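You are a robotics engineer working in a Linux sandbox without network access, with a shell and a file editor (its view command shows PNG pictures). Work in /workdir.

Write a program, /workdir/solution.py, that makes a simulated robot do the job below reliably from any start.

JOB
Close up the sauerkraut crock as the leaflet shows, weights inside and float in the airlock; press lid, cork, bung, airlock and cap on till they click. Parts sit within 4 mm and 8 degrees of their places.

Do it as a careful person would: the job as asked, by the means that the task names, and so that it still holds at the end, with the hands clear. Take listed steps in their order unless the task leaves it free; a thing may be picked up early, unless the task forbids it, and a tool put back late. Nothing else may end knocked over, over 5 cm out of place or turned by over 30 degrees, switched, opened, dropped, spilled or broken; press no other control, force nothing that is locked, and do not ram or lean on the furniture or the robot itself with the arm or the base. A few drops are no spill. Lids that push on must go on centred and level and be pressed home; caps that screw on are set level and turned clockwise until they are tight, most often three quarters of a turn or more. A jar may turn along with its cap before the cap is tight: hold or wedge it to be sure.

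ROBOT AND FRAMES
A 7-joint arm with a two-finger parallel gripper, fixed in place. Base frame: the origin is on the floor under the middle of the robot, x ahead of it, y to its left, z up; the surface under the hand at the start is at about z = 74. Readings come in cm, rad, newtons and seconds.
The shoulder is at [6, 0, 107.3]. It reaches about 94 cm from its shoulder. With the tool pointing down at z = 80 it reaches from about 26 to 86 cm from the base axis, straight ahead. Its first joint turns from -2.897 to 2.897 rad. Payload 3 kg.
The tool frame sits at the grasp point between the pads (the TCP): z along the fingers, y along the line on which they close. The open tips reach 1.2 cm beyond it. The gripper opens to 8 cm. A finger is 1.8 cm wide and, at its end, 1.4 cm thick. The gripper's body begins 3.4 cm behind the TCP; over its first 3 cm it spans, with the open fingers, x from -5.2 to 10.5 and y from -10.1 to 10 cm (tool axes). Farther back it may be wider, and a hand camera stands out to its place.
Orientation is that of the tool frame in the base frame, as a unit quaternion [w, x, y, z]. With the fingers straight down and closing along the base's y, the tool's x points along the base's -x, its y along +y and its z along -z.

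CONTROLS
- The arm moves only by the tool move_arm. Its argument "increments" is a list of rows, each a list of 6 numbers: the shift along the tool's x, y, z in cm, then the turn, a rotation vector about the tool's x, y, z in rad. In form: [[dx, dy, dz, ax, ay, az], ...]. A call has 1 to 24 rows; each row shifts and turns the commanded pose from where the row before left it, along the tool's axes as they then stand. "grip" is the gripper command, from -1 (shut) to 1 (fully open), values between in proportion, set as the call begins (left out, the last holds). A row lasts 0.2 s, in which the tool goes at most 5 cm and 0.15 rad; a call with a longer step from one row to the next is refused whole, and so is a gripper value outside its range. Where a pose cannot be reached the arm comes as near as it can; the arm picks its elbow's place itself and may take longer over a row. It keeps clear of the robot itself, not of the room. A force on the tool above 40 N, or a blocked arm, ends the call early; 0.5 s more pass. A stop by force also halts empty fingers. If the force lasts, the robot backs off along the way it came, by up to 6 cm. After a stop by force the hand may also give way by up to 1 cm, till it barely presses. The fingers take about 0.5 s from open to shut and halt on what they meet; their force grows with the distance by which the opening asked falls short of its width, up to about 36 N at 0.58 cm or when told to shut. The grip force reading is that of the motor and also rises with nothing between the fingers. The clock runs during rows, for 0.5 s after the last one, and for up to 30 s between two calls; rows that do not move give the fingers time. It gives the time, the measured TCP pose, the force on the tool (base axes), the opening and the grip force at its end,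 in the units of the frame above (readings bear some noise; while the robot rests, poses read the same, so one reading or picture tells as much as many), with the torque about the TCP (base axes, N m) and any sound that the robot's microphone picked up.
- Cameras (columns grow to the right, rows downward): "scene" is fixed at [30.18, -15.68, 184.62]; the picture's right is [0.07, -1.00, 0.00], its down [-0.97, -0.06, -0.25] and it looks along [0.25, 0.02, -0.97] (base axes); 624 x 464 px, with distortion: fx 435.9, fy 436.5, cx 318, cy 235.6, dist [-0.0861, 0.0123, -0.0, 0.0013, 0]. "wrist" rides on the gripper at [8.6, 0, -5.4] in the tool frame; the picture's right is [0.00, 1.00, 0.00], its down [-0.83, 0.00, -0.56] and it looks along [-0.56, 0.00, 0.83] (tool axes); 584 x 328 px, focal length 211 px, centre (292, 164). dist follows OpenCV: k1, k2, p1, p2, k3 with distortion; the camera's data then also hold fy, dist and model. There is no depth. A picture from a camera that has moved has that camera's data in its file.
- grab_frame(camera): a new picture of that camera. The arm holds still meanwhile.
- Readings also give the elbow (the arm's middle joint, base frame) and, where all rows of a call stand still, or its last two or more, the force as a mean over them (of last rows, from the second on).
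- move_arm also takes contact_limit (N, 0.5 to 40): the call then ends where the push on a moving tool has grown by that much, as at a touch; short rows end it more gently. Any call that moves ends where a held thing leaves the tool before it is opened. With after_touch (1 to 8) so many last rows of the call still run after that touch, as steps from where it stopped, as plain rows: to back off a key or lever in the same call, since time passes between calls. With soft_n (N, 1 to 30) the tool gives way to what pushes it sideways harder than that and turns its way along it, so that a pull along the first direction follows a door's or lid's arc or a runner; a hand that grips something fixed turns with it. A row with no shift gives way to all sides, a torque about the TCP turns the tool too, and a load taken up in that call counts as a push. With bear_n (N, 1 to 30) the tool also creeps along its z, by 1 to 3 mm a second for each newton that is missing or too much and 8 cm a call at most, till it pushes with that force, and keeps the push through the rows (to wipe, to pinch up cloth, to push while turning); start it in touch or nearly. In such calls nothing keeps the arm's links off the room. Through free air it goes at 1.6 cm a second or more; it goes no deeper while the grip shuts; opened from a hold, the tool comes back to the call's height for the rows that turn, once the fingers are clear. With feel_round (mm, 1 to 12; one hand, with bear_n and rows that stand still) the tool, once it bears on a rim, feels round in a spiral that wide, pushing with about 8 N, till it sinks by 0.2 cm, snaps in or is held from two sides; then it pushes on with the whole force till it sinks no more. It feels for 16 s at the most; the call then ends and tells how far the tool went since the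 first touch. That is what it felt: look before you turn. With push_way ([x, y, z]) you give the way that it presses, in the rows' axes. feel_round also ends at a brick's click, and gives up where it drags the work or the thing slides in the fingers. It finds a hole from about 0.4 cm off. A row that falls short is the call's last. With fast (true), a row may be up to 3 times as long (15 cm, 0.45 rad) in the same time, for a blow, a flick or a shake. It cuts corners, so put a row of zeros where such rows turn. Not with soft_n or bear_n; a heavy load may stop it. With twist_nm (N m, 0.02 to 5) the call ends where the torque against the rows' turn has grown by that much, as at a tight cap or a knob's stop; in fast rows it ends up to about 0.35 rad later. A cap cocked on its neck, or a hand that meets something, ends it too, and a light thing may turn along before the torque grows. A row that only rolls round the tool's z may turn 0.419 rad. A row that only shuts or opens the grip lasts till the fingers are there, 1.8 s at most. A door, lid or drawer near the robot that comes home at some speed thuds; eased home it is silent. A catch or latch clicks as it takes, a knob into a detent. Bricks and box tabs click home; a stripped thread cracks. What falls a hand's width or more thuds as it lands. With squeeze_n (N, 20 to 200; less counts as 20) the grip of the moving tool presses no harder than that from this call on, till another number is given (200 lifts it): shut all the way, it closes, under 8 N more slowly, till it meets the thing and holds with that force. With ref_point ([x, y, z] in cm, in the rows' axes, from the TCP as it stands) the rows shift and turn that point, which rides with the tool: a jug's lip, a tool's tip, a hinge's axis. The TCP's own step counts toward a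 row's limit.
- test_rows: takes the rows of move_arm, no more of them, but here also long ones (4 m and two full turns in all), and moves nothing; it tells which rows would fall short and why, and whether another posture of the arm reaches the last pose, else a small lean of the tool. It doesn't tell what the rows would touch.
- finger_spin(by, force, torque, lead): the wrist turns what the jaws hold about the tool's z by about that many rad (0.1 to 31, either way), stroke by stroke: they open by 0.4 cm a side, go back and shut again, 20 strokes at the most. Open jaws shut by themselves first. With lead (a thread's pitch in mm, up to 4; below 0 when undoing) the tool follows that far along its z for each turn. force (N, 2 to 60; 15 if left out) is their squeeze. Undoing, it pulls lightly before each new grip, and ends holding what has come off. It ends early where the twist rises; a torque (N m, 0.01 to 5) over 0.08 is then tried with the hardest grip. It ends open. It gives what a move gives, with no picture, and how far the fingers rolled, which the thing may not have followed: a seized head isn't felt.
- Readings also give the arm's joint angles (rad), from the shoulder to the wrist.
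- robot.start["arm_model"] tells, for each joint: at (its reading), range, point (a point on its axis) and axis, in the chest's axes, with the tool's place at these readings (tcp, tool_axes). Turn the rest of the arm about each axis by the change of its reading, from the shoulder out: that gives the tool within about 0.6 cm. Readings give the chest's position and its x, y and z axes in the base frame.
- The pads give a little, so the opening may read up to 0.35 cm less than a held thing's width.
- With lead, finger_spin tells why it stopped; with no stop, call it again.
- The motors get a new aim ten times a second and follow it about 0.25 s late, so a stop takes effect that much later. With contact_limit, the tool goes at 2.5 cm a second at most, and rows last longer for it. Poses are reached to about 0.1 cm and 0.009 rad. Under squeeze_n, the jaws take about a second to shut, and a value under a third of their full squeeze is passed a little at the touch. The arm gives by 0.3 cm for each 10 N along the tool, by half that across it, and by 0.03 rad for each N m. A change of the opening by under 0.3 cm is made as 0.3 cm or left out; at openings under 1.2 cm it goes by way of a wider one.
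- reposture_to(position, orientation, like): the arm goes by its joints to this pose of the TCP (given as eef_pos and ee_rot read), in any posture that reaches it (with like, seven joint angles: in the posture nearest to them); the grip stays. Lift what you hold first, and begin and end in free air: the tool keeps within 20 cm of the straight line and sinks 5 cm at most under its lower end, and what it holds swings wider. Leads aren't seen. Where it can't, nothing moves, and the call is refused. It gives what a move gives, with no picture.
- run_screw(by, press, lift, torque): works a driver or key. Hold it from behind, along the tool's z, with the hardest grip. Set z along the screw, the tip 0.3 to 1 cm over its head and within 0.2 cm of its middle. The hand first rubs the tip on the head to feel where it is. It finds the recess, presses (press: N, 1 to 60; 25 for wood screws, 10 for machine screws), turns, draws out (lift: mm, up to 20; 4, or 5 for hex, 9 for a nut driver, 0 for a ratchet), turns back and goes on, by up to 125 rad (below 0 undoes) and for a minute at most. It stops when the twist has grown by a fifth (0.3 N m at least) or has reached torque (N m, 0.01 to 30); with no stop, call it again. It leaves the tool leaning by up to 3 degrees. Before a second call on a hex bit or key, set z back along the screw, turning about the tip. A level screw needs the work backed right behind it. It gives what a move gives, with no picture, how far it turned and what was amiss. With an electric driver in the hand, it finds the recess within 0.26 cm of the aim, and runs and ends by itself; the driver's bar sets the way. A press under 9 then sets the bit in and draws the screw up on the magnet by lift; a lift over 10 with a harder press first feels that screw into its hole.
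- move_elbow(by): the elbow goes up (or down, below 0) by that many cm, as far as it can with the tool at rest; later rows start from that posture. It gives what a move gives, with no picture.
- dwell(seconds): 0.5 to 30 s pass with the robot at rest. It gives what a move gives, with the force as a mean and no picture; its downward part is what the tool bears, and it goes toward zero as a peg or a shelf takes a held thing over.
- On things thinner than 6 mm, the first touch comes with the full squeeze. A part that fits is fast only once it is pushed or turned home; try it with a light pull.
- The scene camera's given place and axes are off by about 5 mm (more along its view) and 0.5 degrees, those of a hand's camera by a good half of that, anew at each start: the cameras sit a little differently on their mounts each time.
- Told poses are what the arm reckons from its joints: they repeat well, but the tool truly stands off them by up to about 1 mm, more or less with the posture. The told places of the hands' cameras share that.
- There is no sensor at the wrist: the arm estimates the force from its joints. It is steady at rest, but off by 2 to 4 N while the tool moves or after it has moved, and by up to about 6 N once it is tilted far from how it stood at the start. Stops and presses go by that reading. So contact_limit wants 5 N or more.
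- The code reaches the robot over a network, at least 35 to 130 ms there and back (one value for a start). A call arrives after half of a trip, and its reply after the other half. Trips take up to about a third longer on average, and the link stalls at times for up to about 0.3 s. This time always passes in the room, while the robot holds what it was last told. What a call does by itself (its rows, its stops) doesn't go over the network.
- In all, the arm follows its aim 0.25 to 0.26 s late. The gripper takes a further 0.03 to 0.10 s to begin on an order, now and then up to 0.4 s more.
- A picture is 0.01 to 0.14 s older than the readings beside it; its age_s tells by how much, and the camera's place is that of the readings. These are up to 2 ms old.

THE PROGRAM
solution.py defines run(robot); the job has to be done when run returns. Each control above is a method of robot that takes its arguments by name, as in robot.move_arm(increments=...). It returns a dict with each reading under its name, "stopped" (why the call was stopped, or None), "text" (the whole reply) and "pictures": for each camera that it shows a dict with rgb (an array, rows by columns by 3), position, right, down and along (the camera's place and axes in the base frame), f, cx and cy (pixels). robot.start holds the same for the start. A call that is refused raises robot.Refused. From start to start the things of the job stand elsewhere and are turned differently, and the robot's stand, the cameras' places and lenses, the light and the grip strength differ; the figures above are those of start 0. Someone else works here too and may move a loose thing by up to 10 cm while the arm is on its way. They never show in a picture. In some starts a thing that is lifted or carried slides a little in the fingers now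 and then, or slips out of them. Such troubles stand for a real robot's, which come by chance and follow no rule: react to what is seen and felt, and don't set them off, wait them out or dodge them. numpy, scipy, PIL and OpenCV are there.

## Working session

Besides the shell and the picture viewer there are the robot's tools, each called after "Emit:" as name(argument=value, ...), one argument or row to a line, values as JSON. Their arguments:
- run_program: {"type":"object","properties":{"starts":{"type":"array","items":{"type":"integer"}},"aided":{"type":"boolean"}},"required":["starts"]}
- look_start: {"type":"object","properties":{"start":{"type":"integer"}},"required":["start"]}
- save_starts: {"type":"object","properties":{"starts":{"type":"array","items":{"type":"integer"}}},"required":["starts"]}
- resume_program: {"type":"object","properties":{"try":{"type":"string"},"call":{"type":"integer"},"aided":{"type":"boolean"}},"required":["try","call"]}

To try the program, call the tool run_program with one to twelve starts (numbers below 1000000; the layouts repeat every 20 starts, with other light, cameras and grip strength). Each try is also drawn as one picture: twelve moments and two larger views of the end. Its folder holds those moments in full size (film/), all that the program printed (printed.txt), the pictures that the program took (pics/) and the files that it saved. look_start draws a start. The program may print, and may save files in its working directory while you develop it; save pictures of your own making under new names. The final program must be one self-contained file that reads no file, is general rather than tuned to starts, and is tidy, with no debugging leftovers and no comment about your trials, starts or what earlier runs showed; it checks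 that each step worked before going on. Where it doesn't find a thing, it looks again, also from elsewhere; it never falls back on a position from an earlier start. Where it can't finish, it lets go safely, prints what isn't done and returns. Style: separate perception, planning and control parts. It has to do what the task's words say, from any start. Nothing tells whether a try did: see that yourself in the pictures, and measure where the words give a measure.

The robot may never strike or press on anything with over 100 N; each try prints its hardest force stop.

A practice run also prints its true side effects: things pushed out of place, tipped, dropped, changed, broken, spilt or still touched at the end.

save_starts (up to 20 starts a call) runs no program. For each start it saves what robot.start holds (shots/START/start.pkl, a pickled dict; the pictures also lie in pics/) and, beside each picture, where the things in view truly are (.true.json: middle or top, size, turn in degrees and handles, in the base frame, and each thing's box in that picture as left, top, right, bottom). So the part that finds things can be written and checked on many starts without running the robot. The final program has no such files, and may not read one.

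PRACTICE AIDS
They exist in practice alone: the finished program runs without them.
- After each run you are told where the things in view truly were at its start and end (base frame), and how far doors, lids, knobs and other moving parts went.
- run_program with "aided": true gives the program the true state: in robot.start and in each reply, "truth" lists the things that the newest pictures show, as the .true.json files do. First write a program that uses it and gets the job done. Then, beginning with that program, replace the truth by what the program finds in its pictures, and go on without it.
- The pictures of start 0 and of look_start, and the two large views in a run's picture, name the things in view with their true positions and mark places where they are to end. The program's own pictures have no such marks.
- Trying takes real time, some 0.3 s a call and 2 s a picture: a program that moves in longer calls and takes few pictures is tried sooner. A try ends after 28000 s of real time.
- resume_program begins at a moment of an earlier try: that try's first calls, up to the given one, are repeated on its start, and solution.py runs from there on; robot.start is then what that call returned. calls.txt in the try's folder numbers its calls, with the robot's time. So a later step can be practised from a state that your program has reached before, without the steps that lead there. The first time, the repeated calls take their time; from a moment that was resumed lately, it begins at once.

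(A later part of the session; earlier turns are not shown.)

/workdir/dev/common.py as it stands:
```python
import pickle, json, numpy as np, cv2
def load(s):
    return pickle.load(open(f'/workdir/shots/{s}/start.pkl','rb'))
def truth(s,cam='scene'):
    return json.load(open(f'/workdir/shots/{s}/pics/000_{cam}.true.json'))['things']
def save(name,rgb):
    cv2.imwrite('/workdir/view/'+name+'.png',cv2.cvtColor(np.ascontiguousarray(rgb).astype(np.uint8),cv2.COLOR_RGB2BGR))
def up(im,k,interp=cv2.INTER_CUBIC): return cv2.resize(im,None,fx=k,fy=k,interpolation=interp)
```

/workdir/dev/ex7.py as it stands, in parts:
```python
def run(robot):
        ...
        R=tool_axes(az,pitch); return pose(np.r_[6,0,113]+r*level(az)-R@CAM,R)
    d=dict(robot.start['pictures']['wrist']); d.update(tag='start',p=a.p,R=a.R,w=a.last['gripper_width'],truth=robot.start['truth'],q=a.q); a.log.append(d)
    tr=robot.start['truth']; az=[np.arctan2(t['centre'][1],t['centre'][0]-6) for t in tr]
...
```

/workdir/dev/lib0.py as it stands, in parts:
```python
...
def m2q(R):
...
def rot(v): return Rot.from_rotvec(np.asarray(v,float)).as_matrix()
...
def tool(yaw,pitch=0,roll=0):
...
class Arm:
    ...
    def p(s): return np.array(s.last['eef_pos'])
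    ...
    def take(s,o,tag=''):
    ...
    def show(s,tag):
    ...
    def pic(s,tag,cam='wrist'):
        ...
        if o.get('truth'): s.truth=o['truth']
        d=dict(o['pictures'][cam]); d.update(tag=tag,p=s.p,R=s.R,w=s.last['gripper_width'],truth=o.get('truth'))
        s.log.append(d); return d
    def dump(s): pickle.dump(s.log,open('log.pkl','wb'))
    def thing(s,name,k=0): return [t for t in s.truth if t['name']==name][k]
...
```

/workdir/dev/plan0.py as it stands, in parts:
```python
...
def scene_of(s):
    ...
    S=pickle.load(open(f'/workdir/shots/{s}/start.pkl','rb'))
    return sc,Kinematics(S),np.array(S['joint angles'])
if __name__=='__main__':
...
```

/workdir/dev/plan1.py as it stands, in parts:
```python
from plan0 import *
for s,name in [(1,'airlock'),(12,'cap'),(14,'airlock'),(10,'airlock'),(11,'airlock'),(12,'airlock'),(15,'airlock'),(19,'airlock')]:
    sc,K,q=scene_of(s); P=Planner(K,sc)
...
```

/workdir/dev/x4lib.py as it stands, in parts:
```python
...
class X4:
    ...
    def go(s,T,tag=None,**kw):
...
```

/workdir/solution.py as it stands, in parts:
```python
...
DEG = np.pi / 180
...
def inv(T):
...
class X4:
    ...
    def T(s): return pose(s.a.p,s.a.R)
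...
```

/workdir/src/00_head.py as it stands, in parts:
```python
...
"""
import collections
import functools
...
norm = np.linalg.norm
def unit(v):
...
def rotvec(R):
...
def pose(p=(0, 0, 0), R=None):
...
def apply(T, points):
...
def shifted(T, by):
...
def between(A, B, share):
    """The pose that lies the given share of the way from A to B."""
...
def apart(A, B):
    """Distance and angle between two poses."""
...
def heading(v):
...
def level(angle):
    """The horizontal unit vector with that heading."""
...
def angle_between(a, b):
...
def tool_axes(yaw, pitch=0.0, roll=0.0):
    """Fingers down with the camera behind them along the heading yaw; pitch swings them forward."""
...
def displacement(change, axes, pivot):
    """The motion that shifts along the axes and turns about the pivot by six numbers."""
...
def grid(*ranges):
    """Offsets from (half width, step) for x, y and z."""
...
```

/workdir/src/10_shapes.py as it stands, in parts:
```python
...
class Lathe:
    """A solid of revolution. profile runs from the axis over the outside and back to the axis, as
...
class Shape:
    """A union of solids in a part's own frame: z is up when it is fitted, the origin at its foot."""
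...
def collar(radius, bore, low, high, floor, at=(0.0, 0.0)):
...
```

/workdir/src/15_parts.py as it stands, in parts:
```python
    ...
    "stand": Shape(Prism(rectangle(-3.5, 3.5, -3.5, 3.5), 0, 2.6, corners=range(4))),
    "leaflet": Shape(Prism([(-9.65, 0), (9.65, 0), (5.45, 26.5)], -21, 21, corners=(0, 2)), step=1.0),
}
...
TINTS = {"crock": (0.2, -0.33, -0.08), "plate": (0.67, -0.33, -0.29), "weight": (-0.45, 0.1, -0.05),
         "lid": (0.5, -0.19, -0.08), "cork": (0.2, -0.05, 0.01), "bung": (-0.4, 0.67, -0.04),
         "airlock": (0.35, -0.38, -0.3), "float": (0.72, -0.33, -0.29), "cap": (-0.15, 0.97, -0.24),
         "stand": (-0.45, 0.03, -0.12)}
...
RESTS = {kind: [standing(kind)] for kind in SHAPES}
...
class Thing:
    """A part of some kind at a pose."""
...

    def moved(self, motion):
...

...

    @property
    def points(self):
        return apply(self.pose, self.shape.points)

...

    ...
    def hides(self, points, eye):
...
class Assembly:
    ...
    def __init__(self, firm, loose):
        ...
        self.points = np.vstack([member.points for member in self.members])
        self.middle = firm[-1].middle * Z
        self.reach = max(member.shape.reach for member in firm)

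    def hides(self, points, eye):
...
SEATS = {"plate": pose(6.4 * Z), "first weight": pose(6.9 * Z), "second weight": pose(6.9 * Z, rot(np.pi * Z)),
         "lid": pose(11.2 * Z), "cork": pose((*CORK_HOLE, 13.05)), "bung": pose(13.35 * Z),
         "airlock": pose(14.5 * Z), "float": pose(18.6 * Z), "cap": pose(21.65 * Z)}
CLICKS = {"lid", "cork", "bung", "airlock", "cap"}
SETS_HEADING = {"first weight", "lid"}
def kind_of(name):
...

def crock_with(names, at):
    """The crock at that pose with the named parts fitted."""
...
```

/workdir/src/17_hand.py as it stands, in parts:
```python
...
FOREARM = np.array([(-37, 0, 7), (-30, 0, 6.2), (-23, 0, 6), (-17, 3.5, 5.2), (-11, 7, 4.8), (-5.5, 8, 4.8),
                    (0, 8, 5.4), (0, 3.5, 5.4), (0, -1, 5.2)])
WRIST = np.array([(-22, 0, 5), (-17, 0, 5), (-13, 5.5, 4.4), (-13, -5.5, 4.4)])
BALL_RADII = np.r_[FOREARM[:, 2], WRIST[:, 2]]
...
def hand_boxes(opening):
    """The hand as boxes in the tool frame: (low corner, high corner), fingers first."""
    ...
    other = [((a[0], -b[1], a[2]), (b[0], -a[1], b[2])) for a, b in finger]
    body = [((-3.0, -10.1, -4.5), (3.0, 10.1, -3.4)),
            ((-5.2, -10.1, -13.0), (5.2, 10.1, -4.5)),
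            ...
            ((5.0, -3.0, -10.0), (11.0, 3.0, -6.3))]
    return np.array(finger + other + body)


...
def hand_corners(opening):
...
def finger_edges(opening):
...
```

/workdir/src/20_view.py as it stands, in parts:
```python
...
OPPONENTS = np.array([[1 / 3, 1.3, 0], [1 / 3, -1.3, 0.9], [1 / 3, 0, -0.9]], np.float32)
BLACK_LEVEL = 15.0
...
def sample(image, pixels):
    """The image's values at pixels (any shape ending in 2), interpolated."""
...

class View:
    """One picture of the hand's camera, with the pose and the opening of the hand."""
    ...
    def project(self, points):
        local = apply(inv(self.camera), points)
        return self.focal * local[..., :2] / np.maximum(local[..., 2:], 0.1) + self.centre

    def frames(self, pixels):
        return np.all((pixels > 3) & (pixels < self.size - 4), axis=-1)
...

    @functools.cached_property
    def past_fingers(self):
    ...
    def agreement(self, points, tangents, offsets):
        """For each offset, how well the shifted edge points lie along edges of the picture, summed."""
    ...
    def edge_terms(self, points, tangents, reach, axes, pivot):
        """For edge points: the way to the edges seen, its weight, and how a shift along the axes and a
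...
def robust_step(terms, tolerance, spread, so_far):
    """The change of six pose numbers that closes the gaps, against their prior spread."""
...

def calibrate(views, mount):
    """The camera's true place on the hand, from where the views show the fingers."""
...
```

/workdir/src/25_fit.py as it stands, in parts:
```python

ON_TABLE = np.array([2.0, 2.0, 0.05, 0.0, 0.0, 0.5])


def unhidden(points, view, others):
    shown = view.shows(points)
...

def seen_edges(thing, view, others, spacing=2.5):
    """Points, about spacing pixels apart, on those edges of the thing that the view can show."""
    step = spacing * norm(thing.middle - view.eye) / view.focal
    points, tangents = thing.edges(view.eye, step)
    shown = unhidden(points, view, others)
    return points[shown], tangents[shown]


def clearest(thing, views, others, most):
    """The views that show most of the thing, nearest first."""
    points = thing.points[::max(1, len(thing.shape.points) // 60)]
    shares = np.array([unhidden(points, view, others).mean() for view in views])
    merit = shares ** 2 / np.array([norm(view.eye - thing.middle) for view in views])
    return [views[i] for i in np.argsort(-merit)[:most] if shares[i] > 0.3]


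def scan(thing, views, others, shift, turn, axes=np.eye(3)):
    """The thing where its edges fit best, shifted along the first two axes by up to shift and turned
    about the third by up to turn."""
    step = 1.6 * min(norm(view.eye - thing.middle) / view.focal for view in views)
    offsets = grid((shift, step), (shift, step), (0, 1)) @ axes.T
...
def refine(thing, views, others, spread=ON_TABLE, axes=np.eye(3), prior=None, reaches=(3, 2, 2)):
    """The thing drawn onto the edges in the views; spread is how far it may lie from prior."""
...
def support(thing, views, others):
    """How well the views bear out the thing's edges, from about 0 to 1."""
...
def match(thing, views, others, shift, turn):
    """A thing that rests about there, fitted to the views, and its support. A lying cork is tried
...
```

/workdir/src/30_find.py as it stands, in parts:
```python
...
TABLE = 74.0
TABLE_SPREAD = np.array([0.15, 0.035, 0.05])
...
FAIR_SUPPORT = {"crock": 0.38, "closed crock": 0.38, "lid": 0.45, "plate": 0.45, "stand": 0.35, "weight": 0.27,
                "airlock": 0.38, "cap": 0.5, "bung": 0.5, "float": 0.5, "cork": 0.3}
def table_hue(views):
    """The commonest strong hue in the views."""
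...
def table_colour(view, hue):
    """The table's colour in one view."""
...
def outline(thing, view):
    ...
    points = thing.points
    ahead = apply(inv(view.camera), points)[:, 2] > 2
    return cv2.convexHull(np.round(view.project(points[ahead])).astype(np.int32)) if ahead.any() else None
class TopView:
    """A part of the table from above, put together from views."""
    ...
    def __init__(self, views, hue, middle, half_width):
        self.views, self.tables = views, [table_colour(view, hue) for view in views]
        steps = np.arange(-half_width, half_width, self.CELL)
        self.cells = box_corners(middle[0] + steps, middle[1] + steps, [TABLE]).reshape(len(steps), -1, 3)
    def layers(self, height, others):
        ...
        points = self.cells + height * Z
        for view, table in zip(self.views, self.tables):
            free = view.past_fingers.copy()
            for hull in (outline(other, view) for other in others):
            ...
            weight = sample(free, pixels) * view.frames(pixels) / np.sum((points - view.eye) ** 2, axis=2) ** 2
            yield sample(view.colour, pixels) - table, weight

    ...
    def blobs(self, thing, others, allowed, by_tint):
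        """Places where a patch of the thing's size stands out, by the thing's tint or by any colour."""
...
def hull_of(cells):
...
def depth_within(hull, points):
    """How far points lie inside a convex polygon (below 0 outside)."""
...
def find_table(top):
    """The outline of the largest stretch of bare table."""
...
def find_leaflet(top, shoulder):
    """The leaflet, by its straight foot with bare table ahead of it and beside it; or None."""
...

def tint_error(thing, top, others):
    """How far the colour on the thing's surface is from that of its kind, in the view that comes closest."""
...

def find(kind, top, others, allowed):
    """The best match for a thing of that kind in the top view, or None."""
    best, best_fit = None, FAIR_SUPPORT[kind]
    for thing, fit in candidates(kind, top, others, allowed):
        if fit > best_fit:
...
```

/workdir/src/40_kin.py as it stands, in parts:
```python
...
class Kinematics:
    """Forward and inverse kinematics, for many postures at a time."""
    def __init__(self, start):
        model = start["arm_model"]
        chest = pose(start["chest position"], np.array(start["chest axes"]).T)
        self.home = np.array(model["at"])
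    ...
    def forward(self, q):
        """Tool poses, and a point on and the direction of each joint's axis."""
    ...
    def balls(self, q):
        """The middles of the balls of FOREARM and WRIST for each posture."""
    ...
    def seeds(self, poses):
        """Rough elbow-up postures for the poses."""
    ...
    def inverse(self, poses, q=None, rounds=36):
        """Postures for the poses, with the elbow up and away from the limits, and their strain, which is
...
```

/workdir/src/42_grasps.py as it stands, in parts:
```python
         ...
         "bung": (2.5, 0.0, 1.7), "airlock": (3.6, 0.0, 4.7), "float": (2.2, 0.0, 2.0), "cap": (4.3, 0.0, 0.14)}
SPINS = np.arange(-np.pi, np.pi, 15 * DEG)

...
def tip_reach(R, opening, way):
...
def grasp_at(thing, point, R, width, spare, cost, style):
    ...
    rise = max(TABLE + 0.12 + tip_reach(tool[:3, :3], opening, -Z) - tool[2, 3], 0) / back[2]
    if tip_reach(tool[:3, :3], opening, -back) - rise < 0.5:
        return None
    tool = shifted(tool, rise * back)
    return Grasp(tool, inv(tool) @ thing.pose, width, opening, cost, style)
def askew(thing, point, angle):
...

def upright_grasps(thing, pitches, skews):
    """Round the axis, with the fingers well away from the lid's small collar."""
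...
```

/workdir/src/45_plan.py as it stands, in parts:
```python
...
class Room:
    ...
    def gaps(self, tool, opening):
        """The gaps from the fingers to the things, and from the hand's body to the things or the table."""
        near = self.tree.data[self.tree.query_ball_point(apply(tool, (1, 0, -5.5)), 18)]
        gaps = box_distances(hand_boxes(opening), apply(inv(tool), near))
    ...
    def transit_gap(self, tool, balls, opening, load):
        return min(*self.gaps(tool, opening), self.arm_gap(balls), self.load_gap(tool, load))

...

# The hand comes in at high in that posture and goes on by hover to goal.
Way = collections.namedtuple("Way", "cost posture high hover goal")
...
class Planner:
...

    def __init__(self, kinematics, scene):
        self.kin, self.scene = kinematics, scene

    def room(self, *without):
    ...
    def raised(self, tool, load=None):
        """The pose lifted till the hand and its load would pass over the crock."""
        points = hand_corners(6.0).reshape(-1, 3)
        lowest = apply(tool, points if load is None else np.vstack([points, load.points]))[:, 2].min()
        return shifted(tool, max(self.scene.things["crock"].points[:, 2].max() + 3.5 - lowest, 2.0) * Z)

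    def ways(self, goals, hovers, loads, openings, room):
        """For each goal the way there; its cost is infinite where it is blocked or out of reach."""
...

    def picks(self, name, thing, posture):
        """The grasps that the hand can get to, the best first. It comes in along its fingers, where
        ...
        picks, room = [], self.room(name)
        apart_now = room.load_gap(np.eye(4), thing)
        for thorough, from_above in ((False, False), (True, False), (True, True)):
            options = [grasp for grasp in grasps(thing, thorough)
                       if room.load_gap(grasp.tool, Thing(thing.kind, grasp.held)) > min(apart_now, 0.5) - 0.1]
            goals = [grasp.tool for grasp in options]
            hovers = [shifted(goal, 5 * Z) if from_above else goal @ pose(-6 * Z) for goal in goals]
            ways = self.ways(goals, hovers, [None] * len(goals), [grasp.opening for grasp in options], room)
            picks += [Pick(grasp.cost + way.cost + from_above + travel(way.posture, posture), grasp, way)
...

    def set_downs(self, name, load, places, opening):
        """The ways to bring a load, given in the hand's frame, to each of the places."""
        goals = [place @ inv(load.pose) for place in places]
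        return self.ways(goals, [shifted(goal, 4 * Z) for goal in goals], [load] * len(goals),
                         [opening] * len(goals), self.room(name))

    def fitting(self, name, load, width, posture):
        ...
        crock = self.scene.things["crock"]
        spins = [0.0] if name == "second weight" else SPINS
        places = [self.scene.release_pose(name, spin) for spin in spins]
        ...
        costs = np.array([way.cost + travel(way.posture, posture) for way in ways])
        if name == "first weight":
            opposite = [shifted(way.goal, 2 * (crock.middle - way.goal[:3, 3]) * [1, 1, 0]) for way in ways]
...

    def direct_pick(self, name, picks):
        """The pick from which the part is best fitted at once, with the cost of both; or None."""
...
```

```bash
cd /workdir/src; python - <<'E'
s=open('17_hand.py').read()
s=s.replace("(0, 8, 5.4), (0, 3.5, 5.4), (0, -1, 5.2)","(0, 8, 5.2), (0, 3.5, 5.1), (0, -1, 5.0)")
open('17_hand.py','w').write(s)
s=open('42_grasps.py').read()
a=s.index('def upright_grasps')
s=s[:a]+'''def upright_grasp(thing, spin, pitch):
    """Round the axis, with the fingers well away from the lid's small collar."""
    width, _, tip = GRIPS[thing.kind]
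    R, is_lid = tool_axes(spin, pitch), thing.kind == "lid"
    if is_lid and abs(np.sin(spin)) > 0.6:
        return None
    return grasp_at(thing, (tip + tip_reach(R, 0.0, -Z)) * Z, R, width, 2.0, (pitch / 0.4) ** 2, (pitch, spin * is_lid))


def rib_grasp(thing, spin, pitch, skew):
    """Across a weight's rib; along it or askew only to move the weight on the table."""
    width, out, tip = GRIPS["weight"]
    R, across = tool_axes(spin, pitch), abs(np.sin(spin)) > 0.5
    point = (0, out if across else out + 0.2, tip + tip_reach(R, 0.0, -Z))
    return grasp_at(askew(thing, point, skew), point, R, width if across else 3.2, 2.0 + 2 * abs(skew),
                    (pitch / 0.4) ** 2 + 8 * abs(skew) + (not across), (pitch, spin) if across and not skew else None)


def side_grasp(thing, lean, flip, roll, skew, share, short):
    """Across a lying part at that share of its length, or, with no share, in the grip in which it is
    fitted. The fingers lean from its axis by lean and stop short of it by short."""
    width, _, tip = GRIPS[thing.kind]
    R = rot(roll * Z) @ tool_axes(0, lean) @ rot(flip * Z)
    if not share and (lean > 1.3 or skew or short):
        return None
    point = (share * thing.shape.height or tip + tip_reach(R, 0.0, -Z)) * Z
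    by_stem = thing.kind == "airlock" and point[2] < 3
    return grasp_at(askew(thing, point, skew), point - short * R[:, 2], R, 0.9 if by_stem else width,
                    (1.2 if roll else 2.0) + 2.5 * abs(skew),
                    4 * abs(roll) + 8 * abs(skew) + 0.3 * abs(lean - np.pi / 2) + 3 * by_stem + 2 * short,
                    None if share else (lean, flip))


def end_grasp(thing, side, pitch, skew, aside):
    """End to end on a lying part; on the airlock the fingertips stop short of the stem."""
    low, short = (2.9, 1.9 + abs(aside) / 2) if thing.kind == "airlock" else (0.0, 0.0)
    point = (low + thing.shape.height) / 2 * Z
    turned = askew(thing, point, skew)
    R = turned.pose[:3, :3].T @ tool_axes(heading(turned.pose[:3, 2]) + side * np.pi / 2, pitch)
    return grasp_at(turned, point + R @ (aside, 0, -short), R, thing.shape.height - low, 2.0,
                    2 + (pitch / 0.6) ** 2 + 8 * abs(skew) + 2 * abs(aside), None)


def grasps(thing, thorough):
    """The grasps to be tried on a thing: the plain ones, or many more."""
    pitches = np.arange(-48, 37, 4 if thorough else 12) * DEG
    skews = np.arange(-5, 6) / 5 if thorough else np.zeros(1)
    if thing.lies:
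        shares, shorts, asides = ((0, 0.16, 0.48, 0.65), (0, 0.6), (0, -0.9, 0.9)) if thorough else ((0, 0.6), [0], [0])
        shares = [share for share in shares if share != 0.16 or thing.kind == "airlock"]
        sorts = {side_grasp: (np.arange(50, 131, 10) * DEG, (0, np.pi), (0, -0.27, 0.27), 0.95 * skews, shares, shorts),
                 end_grasp: ((-1, 1), pitches, 0.5 * skews[np.abs(skews) < 0.5], asides)}
    elif thing.kind == "weight":
        sorts = {rib_grasp: (SPINS[::6], pitches, 0.45 * skews)}
    else:
        sorts = {upright_grasp: (SPINS, pitches)}
    options = (sort(thing, *choice) for sort, choices in sorts.items() for choice in itertools.product(*choices))
    return [grasp for grasp in options if grasp]


'''
s=s.replace('''    if tip_reach(tool[:3, :3], opening, -back) - rise < 0.5:
        return None
''','''    if rise and tip_reach(tool[:3, :3], opening, -back) - rise < 0.5:
        return None
''')
open('42_grasps.py','w').write(s)
s=open('45_plan.py').read()
a=s.index('    def ways'); b=s.index('    def picks')
s=s[:a]+'''    def ways(self, goals, hovers, openings, room, load=None):
        """For each goal the way there; its cost is infinite where it is blocked or out of reach."""
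        highs = [self.drawn_in(self.raised(hover, load)) for hover in hovers]
        costs, q = np.zeros(len(goals)), self.kin.seeds(np.array(goals))
        for poses, share in ((goals, 1.0), (hovers, 0.5), (highs, 0.2)):
            for i in np.flatnonzero(np.isfinite(costs)):
                fingers, body = room.gaps(poses[i], openings[i])
                costs[i] += share * (crowding(fingers, 0.05, 0.3 if load else 1.2) + crowding(body, 0.4, 2.0))
            left = np.flatnonzero(np.isfinite(costs))
            if len(left):
                q[left], strain = self.kin.inverse([poses[i] for i in left], q[left])
                crowded = [crowding(room.arm_gap(balls), 0.0, 4.0) for balls in self.kin.balls(q[left])]
                costs[left] += share * (strain + crowded)
        return [Way(*each) for each in zip(costs, q, highs, hovers, goals)]

'''+s[b:]
s=s.replace("ways = self.ways(goals, hovers, [None] * len(goals), [grasp.opening for grasp in options], room)","ways = self.ways(goals, hovers, [grasp.opening for grasp in options], room) if options else []")
s=s.replace('''[shifted(goal, 4 * Z) for goal in goals], [load] * len(goals),
                         [opening] * len(goals), self.room(name))''','''[shifted(goal, 4 * Z) for goal in goals], [opening] * len(goals), self.room(name), load)''')
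s=s.replace('''        apart_now = room.load_gap(np.eye(4), thing)
''','''        least = min(room.load_gap(np.eye(4), thing) - 0.1, 0.5)
''').replace("> min(apart_now, 0.5) - 0.1]","> least]")
s=s.replace('''        points = hand_corners(6.0).reshape(-1, 3)
        lowest = apply(tool, points if load is None else np.vstack([points, load.points]))[:, 2].min()
        return shifted(tool, max(self.scene.things["crock"].points[:, 2].max() + 3.5 - lowest, 2.0) * Z)''','''        points = hand_corners(6.0).reshape(-1, 3)
        lowest = ((points if load is None else np.vstack([points, load.points])) @ tool[2, :3]).min() + tool[2, 3]
        return shifted(tool, max(TABLE + self.scene.things["crock"].shape.height + 3.5 - lowest, 2.0) * Z)''')
open('45_plan.py','w').write(s)
s=open('15_parts.py').read()
s=s.replace('''        self.middle = firm[-1].middle * Z
''','''        self.middle, self.height = firm[-1].middle * Z, self.points[:, 2].max()
''')
open('15_parts.py','w').write(s)
E
cd ../dev; sed -i "s/,(10,'airlock'),(11,'airlock'),(12,'airlock'),(15,'airlock'),(19,'airlock')\]/]/; s/pk\[:2\]/pk[:4]/" plan1.py; OMP_NUM_THREADS=1 python plan1.py
```

```text
1 airlock 3810 picks 4 12.7
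   cost 11.2 g 6.1 w 5.1 tilt 28 camlow False gaps [4.1 1.2] arm 0.3 [ 0.97  1.41 -0.    0.7  -0.21  0.57 -2.75]
   cost 12.0 g 6.1 w 5.1 tilt 28 camlow False gaps [4.1 1.2] arm 0.3 [ 0.97  1.41 -0.    0.7  -0.21  0.57 -2.75]
   cost 13.4 g 5.3 w 5.1 tilt 28 camlow False gaps [4.4 0.5] arm 0.3 [ 0.98  1.44 -0.01  0.63 -0.27  0.63 -2.6 ]
   cost 13.4 g 5.3 w 5.1 tilt 28 camlow False gaps [4.4 0.5] arm 0.3 [ 0.98  1.44 -0.01  0.63 -0.27  0.63 -2.6 ]
12 cap 528 picks 15 1.3
   cost 7.6 g 3.0 w 4.3 tilt 40 camlow False gaps [7.5 1.8] arm 4.5 [ 0.18  1.52  0.21  0.66 -0.05  0.29 -3.4 ]
   cost 7.9 g 3.0 w 4.3 tilt 40 camlow False gaps [7.5 1.8] arm 4.5 [ 0.18  1.52  0.21  0.66 -0.05  0.29 -3.4 ]
   cost 8.7 g 2.5 w 4.3 tilt 36 camlow False gaps [7.6 2.3] arm 5.1 [ 0.22  1.59  0.14  0.49  0.02  0.45 -3.4 ]
   cost 8.7 g 2.5 w 4.3 tilt 36 camlow False gaps [7.6 2.3] arm 5.1 [ 0.22  1.59  0.14  0.49  0.02  0.45 -3.4 ]
14 airlock 3810 picks 2 25.5
   cost 13.8 g 10.0 w 0.9 tilt 33 camlow False gaps [3.2 0.4] arm 6.5 [ 0.42  1.34 -0.    0.75 -0.66  1.11 -1.84]
   cost 14.8 g 10.0 w 0.9 tilt 33 camlow False gaps [3.2 0.4] arm 6.5 [ 0.42  1.34 -0.    0.75 -0.66  1.11 -1.84]
```

```bash
cd /workdir
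cat > dev/ex8.py <<'E'
def run(robot):
    a=Arm(robot); K=Kinematics(robot.start); c=robot.start['pictures']['scene']; al=np.array(c['along']); P=np.array(c['position'])+32*al
    def goto(T):
        q,st=K.inverse([T]*3,np.array([K.seeds(T[None])[0],[-.4,-.2,0,1.4,0,-.4,0],[-.4,.3,0,1.0,2.5,1.5,-2]]),80); i=st.argmin(); print(st,q[i])
        for k in range(1,7):
            qq=a.q+(q[i]-a.q)/(7-k); U=K.forward(qq[None])[0][0]
            try: a.take(robot.reposture_to(position=[float(v) for v in U[:3,3]],orientation=m2q(U[:3,:3]),like=[float(v) for v in qq]))
            except robot.Refused as e: print('refused',e)
        robot.dwell(seconds=0.5); a.show('at'); a.pic('s','scene')
    f=unit(np.cross(al,np.cross(X,al))); s=np.cross(al,f)
    goto(pose(P+4*f,np.c_[np.cross(-al,f),-al,f]))
    goto(pose(P+4*f,np.c_[al,np.cross(f,al),f]))
    goto(pose(P,np.c_[f,np.cross(-al,f),-al]))
    a.dump()
E
cat dev/lib0.py src/00_head.py src/17_hand.py src/40_kin.py dev/ex8.py > solution.py
```

```text
(no output)
```

Emit:
run_program(
  starts=[0],
)

```text
start 0: the program ran to its end; ended at 26 s after 24 calls; force stops 0; side effects: none; picture: runs/013_start0/film.png
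truly, at the start (base frame, cm): sauerkraut crock middle [44.9, -11.8, 80.0], turned -174.0 degrees; cabbage plate middle [66.7, -22.7, 76.1], turned -179.0 degrees; crock weight middle [53.0, -42.1, 75.6], turned 24.0 degrees; crock weight middle [84.9, -1.8, 75.6], turned -61.0 degrees; airlock float middle [63.8, 32.9, 75.5], turned 179.0 degrees; crock lid middle [66.4, 7.0, 75.8], turned -91.0 degrees; cork middle [78.4, 15.8, 74.9], turned -17.0 degrees; rubber bung middle [54.0, 11.8, 75.5], turned 134.0 degrees; airlock middle [91.8, 13.9, 75.8], turned 124.0 degrees; airlock cap middle [44.5, 10.3, 74.6], turned 118.0 degrees; airlock stand middle [72.0, 26.0, 75.3], turned -90.0 degrees
truly, at the end (base frame, cm): sauerkraut crock middle [44.9, -11.8, 80.0], turned -174.0 degrees; cabbage plate middle [66.7, -22.7, 76.1], turned -179.0 degrees; crock weight middle [53.0, -42.1, 75.6], turned 24.0 degrees; crock weight middle [84.9, -1.8, 75.6], turned -61.0 degrees; airlock float middle [63.8, 32.9, 75.5], turned 179.0 degrees; crock lid middle [66.4, 7.0, 75.8], turned -91.0 degrees; cork middle [78.4, 15.8, 74.9], turned -17.0 degrees; airlock middle [91.8, 13.9, 75.8], turned 124.0 degrees; airlock cap middle [44.5, 10.3, 74.6], turned 118.0 degrees
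[0.   0.59 0.16] [-0.44 -0.87  0.03  2.23  1.75  0.41 -0.04]
refused it found no way there; nothing moved
at t 5.9 p [49.42, -8.28, 147.47] F [1.9, 1.7, -0.1] T [-0.19, -0.05, 0.08] w 8.01 0.0 stop None []
[0.   0.57 0.  ] [-0.41 -0.87  0.01  2.23  1.74  0.39 -1.62]
refused it found no way there; nothing moved
at t 12.8 p [43.34, -14.22, 153.56] F [2.6, 1.6, -1.0] T [-0.26, -0.31, 0.14] w 8.01 0.0 stop None []
[1.45  inf 1.9 ] [-0.82 -0.51  0.4   2.43 -2.76  2.15 -2.53]
at t 24.5 p [38.2, -15.14, 153.62] F [2.1, 0.8, -1.9] T [-0.24, -0.22, 0.45] w 8.01 0.1 stop None []
```

```bash
cd /workdir/dev; cat > hand0.py <<'E'
from data import *
L=pickle.load(open('../runs/013_start0/log.pkl','rb')); ims=[]
for d in L:
    C=pose(d['position'],np.array([d['right'],d['down'],d['along']]).T); T=pose(d['p'],d['R']); im=cv2.resize(np.ascontiguousarray(d['rgb']),None,fx=2,fy=2,interpolation=cv2.INTER_CUBIC)
    Km=np.array([[d['f'],0,d['cx']],[0,d['fy'],d['cy']],[0,0,1]])
    def pr(P): return 2*cv2.projectPoints(apply(inv(C)@T,P),np.zeros(3),np.zeros(3),Km,np.array(d['dist']))[0][:,0]
    for c in hand_corners(8.0)[6:]:
        u=pr(c)
        for i in range(8):
            for b in (1,2,4):
                if not i&b: cv2.line(im,tuple(u[i].astype(int)),tuple(u[i|b].astype(int)),(0,255,0),1)
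    c=pr(np.array([[2,0,-6.]]))[0]; ims.append(cv2.warpAffine(im,np.array([[.8,0,260-.8*c[0]],[0,.8,300-.8*c[1]]]),(520,600)))
save('t',np.hstack(ims))
E
python hand0.py
```

```text
(no output)
```

View /workdir/view/t.png

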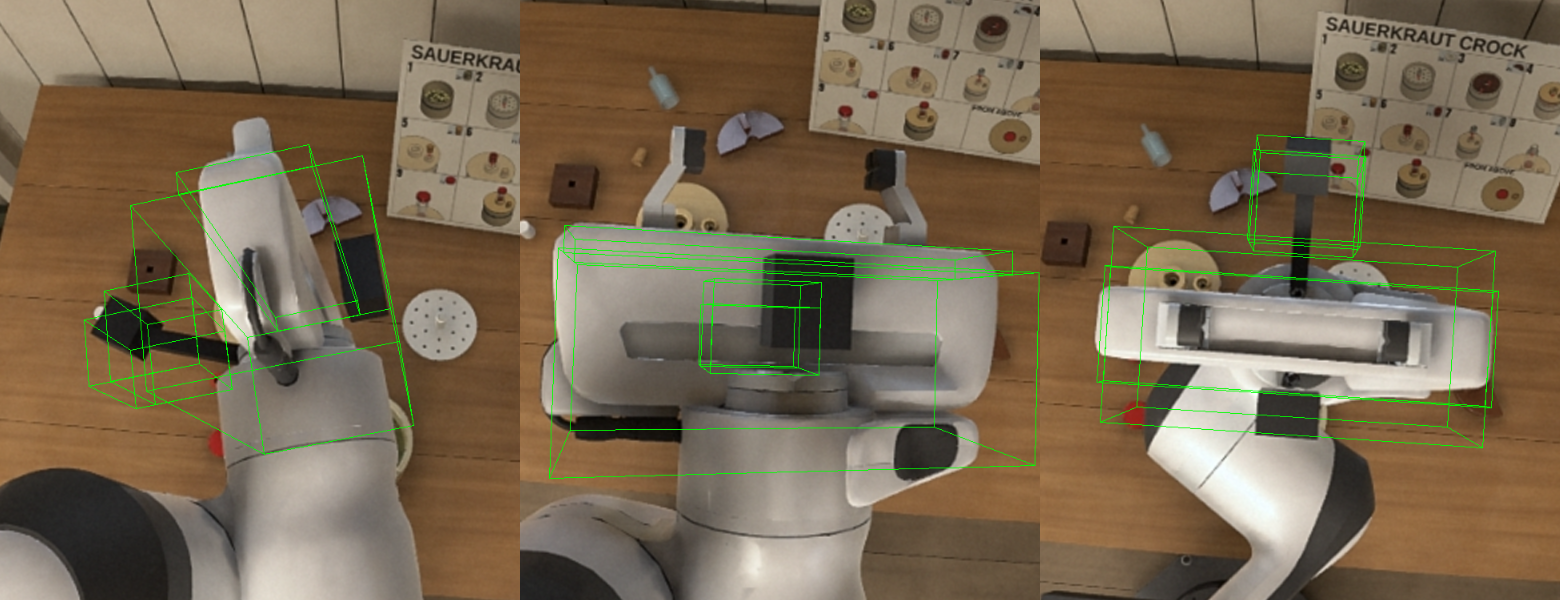

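```bash
cd /workdir/src; python - <<'E'
s=open('17_hand.py').read()
a=s.index('    body = ['); b=s.index('    return np.array(finger + other + body)')
s=s[:a]+'''    body = [((-2.1, -10.1, -6.0), (2.1, 10.1, -3.4)), ((-2.6, -10.4, -15.5), (2.6, 10.4, -6.0)),
            ((-3.2, -6.0, -10.3), (3.2, 6.0, -5.0)), ((-4.4, -4.4, -15.5), (4.4, 4.4, -10.3)),
            ((-5.3, -2.0, -10.3), (0.0, 2.0, -4.6))]
    camera = [((7.0, -1.9, -8.8), (9.8, 1.9, -4.9)), ((2.0, -1.9, -9.8), (11.0, 1.9, -6.3))]
'''+s[b:].replace('finger + other + body','finger + other + body + camera')
s=s.replace("WRIST = np.array([(-22, 0, 5), (-17, 0, 5), (-13, 5.5, 4.4), (-13, -5.5, 4.4)])","WRIST = np.array([(-22, 0, 5), (-17, 0, 5), (-13, 6, 4), (-13, -6, 4)])")
open('17_hand.py','w').write(s)
s=open('45_plan.py').read()
s=s.replace("apply(tool, (1, 0, -5.5)), 18)","apply(tool, (0, 0, -7)), 16)")
open('45_plan.py','w').write(s)
E
cd ../dev;  cut -c1-260 ../runs/013_start0/calls.txt | head -18; OMP_NUM_THREADS=1 python plan1.py
```

```text
1 1.2 s reposture_to
2 2.5 s reposture_to
3 3.6 s reposture_to
4 4.8 s reposture_to
5 5.9 s reposture_to
6 7.0 s dwell
7 7.1 s grab_frame
8 8.3 s reposture_to
9 9.4 s reposture_to
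10 10.6 s reposture_to
11 11.7 s reposture_to
12 12.8 s reposture_to
13 14.0 s dwell
14 14.0 s grab_frame
15 15.8 s reposture_to
16 17.5 s reposture_to
17 19.3 s reposture_to
18 21.1 s reposture_to
1 airlock 3810 picks 5 9.1
   cost 10.1 g 5.3 w 5.1 tilt 28 camlow False gaps [4.4 2.2] arm 0.3 [ 0.98  1.44 -0.01  0.63 -0.27  0.63 -2.6 ]
   cost 10.3 g 6.1 w 5.1 tilt 28 camlow False gaps [4.1 2.2] arm 0.3 [ 0.97  1.41 -0.    0.7  -0.21  0.57 -2.75]
   cost 11.3 g 5.3 w 5.1 tilt 28 camlow False gaps [4.4 2.2] arm 0.3 [ 0.98  1.44 -0.01  0.63 -0.27  0.63 -2.6 ]
   cost 11.3 g 6.1 w 5.1 tilt 28 camlow False gaps [4.1 2.2] arm 0.3 [ 0.97  1.41 -0.    0.7  -0.21  0.57 -2.75]
12 cap 528 picks 22 1.0
   cost 6.7 g 3.0 w 4.3 tilt 40 camlow False gaps [6.5 1.8] arm 3.7 [ 0.26  1.51 -0.    0.66 -0.23  0.28 -2.84]
   cost 7.1 g 3.0 w 4.3 tilt 40 camlow False gaps [6.5 1.8] arm 3.7 [ 0.26  1.51 -0.01  0.66 -0.22  0.28 -2.84]
   cost 7.5 g 2.5 w 4.3 tilt 36 camlow False gaps [6.7 2.3] arm 4.7 [ 0.27  1.57 -0.01  0.51 -0.14  0.44 -2.92]
   cost 7.5 g 2.5 w 4.3 tilt 36 camlow False gaps [6.7 2.3] arm 4.7 [ 0.27  1.57 -0.01  0.51 -0.14  0.44 -2.92]
14 airlock 3810 picks 62 19.6
   cost 7.0 g 4.8 w 3.6 tilt 40 camlow False gaps [1.  0.7] arm 5.1 [ 0.36  1.26 -0.    0.98 -0.94  0.73 -1.47]
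   cost 7.4 g 6.0 w 3.6 tilt 40 camlow False gaps [1.3 1.1] arm 5.5 [ 0.37  1.23 -0.    1.   -0.95  0.73 -1.46]
   cost 7.9 g 6.3 w 3.6 tilt 40 camlow False gaps [1.5 1.4] arm 5.2 [ 0.4   1.36 -0.    0.77 -0.84  0.94 -1.42]
   cost 8.6 g 6.2 w 3.6 tilt 30 camlow True gaps [1.6 1.1] arm 4.8 [ 0.37  1.38 -0.    0.71 -0.61  0.95  1.54]
```

```bash
cd /workdir/src; python - <<'E'
s=open('20_view.py').read()
a=s.index('class View:'); b=s.index('    @functools.cached_property')
s=s[:a]+'''class Camera:
    """The hand's camera: its lens, and its pose in the tool frame."""

    def __init__(self, picture, tool):
        self.focal, self.centre = picture["f"], np.array([picture["cx"], picture["cy"]]) - 0.5
        self.size = np.array(picture["rgb"].shape[1::-1])
        axes = Rotation.from_matrix(np.array([picture[axis] for axis in ("right", "down", "along")]).T)
        self.mount = inv(tool) @ pose(picture["position"], axes.as_matrix())


class Sight:
    """What the camera can see with the hand at some pose and opening."""

    def __init__(self, camera, tool, opening):
        self.camera, self.tool, self.opening = camera, tool, opening

    @property
    def pose(self):
        return self.tool @ self.camera.mount

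    @property
    def eye(self):
        return self.pose[:3, 3]

    def pixel_size(self, point):
        return norm(point - self.eye) / self.camera.focal

    def project(self, points):
        local = apply(inv(self.pose), points)
        return self.camera.focal * local[..., :2] / np.maximum(local[..., 2:], 0.1) + self.camera.centre

    def frames(self, pixels):
        return np.all((pixels > 3) & (pixels < self.camera.size - 4), axis=-1)

    def shows(self, points, others):
        """Which points lie in the picture, behind neither a finger nor one of the other things."""
        eye = self.camera.mount[:3, 3]
        way = apply(inv(self.tool), points) - eye
        shown = self.frames(self.project(points))
        for box in hand_boxes(self.opening)[:FINGER_BOXES]:
            ends = (box + [[-0.1], [0.1]] - eye) / (way[..., None, :] + 1e-9)
            enter, leave = ends.min(axis=-2).max(axis=-1), ends.max(axis=-2).min(axis=-1)
            shown &= (enter > leave) | (enter > 1) | (leave < 0)
        for other in others:
            shown[shown] = ~other.hides(points[shown], self.eye)
        return shown

    def share_shown(self, thing, others):
        return self.shows(thing.samples(60), others).mean()


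class View(Sight):
    """A picture, with the pose and the opening of the hand that took it."""

    def __init__(self, camera, tool, opening, rgb):
        super().__init__(camera, tool, opening)
        self.rgb = cv2.GaussianBlur(np.asarray(rgb, np.float32), (0, 0), 0.7) + BLACK_LEVEL
        self.colour = np.log(self.rgb) @ OPPONENTS
        self.grain = self.edge_directions()

    def edge_directions(self):
        """For each pixel the edge's normal as cosine and sine of twice its angle, times its strength."""
        smooth = cv2.GaussianBlur(self.colour, (0, 0), 0.6)
        dx, dy = (cv2.Sobel(smooth, -1, *order, scale=1 / 8) for order in ((1, 0), (0, 1)))
        xx, yy, xy = (dx * dx).sum(2), (dy * dy).sum(2), (dx * dy).sum(2)
        return np.dstack([xx - yy, 2 * xy]) / (xx + yy + 0.04 ** 2)[..., None]

'''+s[b:]
s=s.replace('''        local = apply(inv(self.camera), points)
        pull = np.c_[normals, -np.sum(normals * local[:, :2], axis=1) / local[:, 2]] * self.focal / local[:, 2:]
        pull = pull @ self.camera[:3, :3].T
''','''        local = apply(inv(self.pose), points)
        pull = np.c_[normals, -np.sum(normals * local[:, :2], axis=1) / local[:, 2]] / local[:, 2:]
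        pull = self.camera.focal * pull @ self.pose[:3, :3].T
''')
s=s[:s.index('def calibrate')]+'''def calibrate(camera, views):
    """Corrects the camera's place on the hand by where the views show the fingers."""
    edges = [(apply(v.tool, p), t @ v.tool[:3, :3].T) for v in views for p, t in [finger_edges(v.opening)]]
    offsets = grid((1.2, 0.1), (0.9, 0.1), (1.2, 0.1))
    fits = sum(v.agreement(p[::2], t[::2], offsets @ v.tool[:3, :3].T) for v, (p, t) in zip(views[:3], edges))
    told, change = camera.mount, np.r_[offsets[fits.argmax()], 0, 0, 0]
    spread = np.array([0.4, 0.4, 0.4, 0.005, 0.005, 0.005])
    for reach in (4, 3, 2, 2, 0):
        camera.mount = inv(displacement(change, np.eye(3), np.zeros(3))) @ told
        if reach:
            terms = [v.edge_terms(p, t, reach, v.tool[:3, :3], v.tool[:3, 3]) for v, (p, t) in zip(views, edges)]
            change += robust_step(terms, reach / 3, spread, change)


'''
open('20_view.py','w').write(s)

s=open('15_parts.py').read()
s=s.replace('''    @property
    def lies(self):''','''    def samples(self, count):
        return apply(self.pose, self.shape.points[::max(1, len(self.shape.points) // count)])

    @property
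    def lies(self):''')
open('15_parts.py','w').write(s)

s=open('25_fit.py').read()
a=s.index('def unhidden'); b=s.index('def scan')
s=s[:a]+'''def seen_edges(thing, view, others, spacing=2.5):
    """Points, about spacing pixels apart, on those edges of the thing that the view can show."""
    points, tangents = thing.edges(view.eye, spacing * view.pixel_size(thing.middle))
    shown = view.shows(points, others)
    return points[shown], tangents[shown]


def clearest(thing, views, others, most):
    """The views that show most of the thing, nearest first."""
    shares = np.array([view.share_shown(thing, others) for view in views])
    merit = shares ** 2 / np.array([view.pixel_size(thing.middle) for view in views])
    return [views[i] for i in np.argsort(-merit)[:most] if shares[i] > 0.3]


'''+s[b:]
s=s.replace("min(norm(view.eye - thing.middle) / view.focal for view in views)","min(view.pixel_size(thing.middle) for view in views)")
s=s.replace("ON_TABLE = np.array([2.0, 2.0, 0.05, 0.0, 0.0, 0.5])","""# How far a pose may be off: shifts along and turns about three axes.
ON_TABLE = np.array([2.0, 2.0, 0.05, 0.0, 0.0, 0.5])
IN_HAND = np.array([0.2, 0.04, 0.2, 0.004, 0.015, 0.008])
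ON_SEAT = np.array([0.3, 0.3, 0.1, 0.02, 0.02, 0.1])""")
open('25_fit.py','w').write(s)

s=open('30_find.py').read()
s=s.replace("apply(inv(view.camera), points)","apply(inv(view.pose), points)")
s=s.replace("        self.views, self.tables = views, [table_colour(view, hue) for view in views]\n","        self.views, self.hue = views, hue\n")
s=s.replace("        for view, table in zip(self.views, self.tables):\n","        for view in self.views:\n").replace("sample(view.colour, pixels) - table, weight","sample(view.colour, pixels) - table_colour(view, self.hue), weight")
s=s[:s.index('def tint_error')]+'''def tint_fine(thing, views, others, hue):
    """What is taken off a thing's support where no view shows it in the colour of its kind. Glare can
    hide the colour of the large glazed parts, so their fine is small."""
    errors, wanted = [np.inf], np.array(TINTS[thing.kind])
    for view in views:
        points = thing.samples(150)
        points = points[view.shows(points, others + [thing])]
        if len(points):
            pixels = view.project(0.85 * points + 0.15 * thing.middle)
            tint = np.median(sample(view.colour, pixels), axis=0) - table_colour(view, hue)
            errors.append(norm((tint - wanted) / (TABLE_SPREAD * [1.5, 1, 1] + 0.2 * np.abs(wanted))))
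    return min(0.15 * max(min(errors) - 1.5, 0), 0.1 if thing.shape.reach > 5 else 1)


def candidates(kind, top, others, allowed):
    """Matches for a thing of that kind, the likeliest first, each with its support."""
    for by_tint, rest in itertools.product((True, False), RESTS[kind]):
        for place in top.blobs(Thing(kind, pose(TABLE * Z) @ rest), others, allowed, by_tint):
            thing = Thing(kind, pose(place) @ rest)
            views = clearest(thing, top.views, others, 3)
            if views:
                thing, fit = match(thing, views, others, 0.8 + 0.2 * thing.shape.reach, np.pi)
                yield thing, fit - tint_fine(thing, views, others, top.hue)


'''+s[s.index('def find(kind'):]
s=s.replace('''    best, best_fit = None, FAIR_SUPPORT[kind]
''','''    best, best_fit = None, FAIR_SUPPORT[kind]
''')
open('30_find.py','w').write(s)
E
cat > 35_scene.py <<'E'


SEARCH_ORDER = ["crock", "lid", "plate", "stand", "first weight", "second weight", "airlock", "cap", "bung", "float",
                "cork"]


class Scene:
    """What is known of the table, of the things on it and of the part in the hand."""

    def __init__(self, shoulder):
        self.shoulder = shoulder
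        self.things, self.fitted, self.mirages = {}, [], []
        self.table = self.hue = self.load = None

    def others(self, *names):
        return [thing for name, thing in self.things.items() if name not in names]

    def in_the_way(self, name, tool):
        """Whatever may hide the named thing from a hand at that pose."""
        return self.others(name) + ([self.load.moved(tool)] if self.load else [])

    def seat(self, name, spin=0.0):
        return self.things["crock"].pose @ SEATS[name] @ pose(R=rot(spin * Z))

    def note_fitted(self, name, spin):
        self.fitted = self.fitted + [name]
        self.things.pop(name, None)
        turn = pose(R=rot(spin * (name in SETS_HEADING) * Z))
        self.things["crock"] = crock_with(self.fitted, self.things["crock"].pose @ turn)

    def foreseen(self, name):
        """The scene as it will be when that part's turn comes."""
        later = copy.copy(self)
        later.things = dict(self.things)
        for earlier in list(SEATS)[len(self.fitted):list(SEATS).index(name)]:
            later.note_fitted(earlier, 0.0)
        return later

    def whole_table(self, views):
        return TopView(views, self.hue, self.shoulder + (35, 15, 0), 85)

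    def map_table(self, views):
        """Takes the table's colour and outline from the views."""
        self.hue = table_hue(views)
        table = find_table(self.whole_table(views))
        self.table = table if self.table is None else hull_of(np.vstack([self.table, table]))

    def search(self, names, views, around=None):
        """Looks in the views for the named things, all over the table or round a place."""
        top = self.whole_table(views) if around is None else TopView(views, self.hue, around, 24)
        if around is None and "leaflet" not in self.things:
            leaflet = find_leaflet(top, self.shoulder)
            if leaflet:
                self.things["leaflet"] = leaflet
        for name in sorted(names, key=SEARCH_ORDER.index):
            allowed = depth_within(self.table, top.cells) > 1
            for mirage in self.mirages:
                if mirage.kind == kind_of(name):
                    allowed &= norm((top.cells - mirage.middle)[..., :2], axis=2) > 2
            thing = find(kind_of(name), top, self.others(name), allowed)
            if thing:
                self.things[name] = thing

    def locate(self, name, views, shift=1.0):
        """Corrects a thing's pose by the views, if they show it within shift of there."""
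        thing, others = self.things[name], self.in_the_way(name, views[-1].tool)
        thing, fit = match(thing, views, others, shift, min(0.9 / thing.shape.reach, 0.35))
        if name != "crock":
            fit -= tint_fine(thing, views, others, self.hue)
        if min(fit, support(thing, views[-1:], others) + 0.1) < FAIR_SUPPORT[thing.kind]:
            return False
        self.things[name] = thing
        return True

    def trace_crock(self, views):
        """Finds the crock, with whatever is on it, where it may have been pushed to."""
        crock, others = self.things["crock"], self.in_the_way("crock", views[-1].tool)
        self.things["crock"] = scan(scan(crock, views, others, 12, 0), views, others, 0.5, np.pi * crock.has_heading)
        if not self.locate("crock", views):
            self.things["crock"] = crock
        return self.things["crock"] is not crock

    def follow_load(self, view):
        """Corrects the pose of the part in the hand, which may have slid between the pads."""
        thing, axes, others = self.load.moved(view.tool), view.tool[:3, :3], self.others()
        slid = scan(thing, [view], others, 0.8, 0.25, axes @ np.c_[Z, X, Y])
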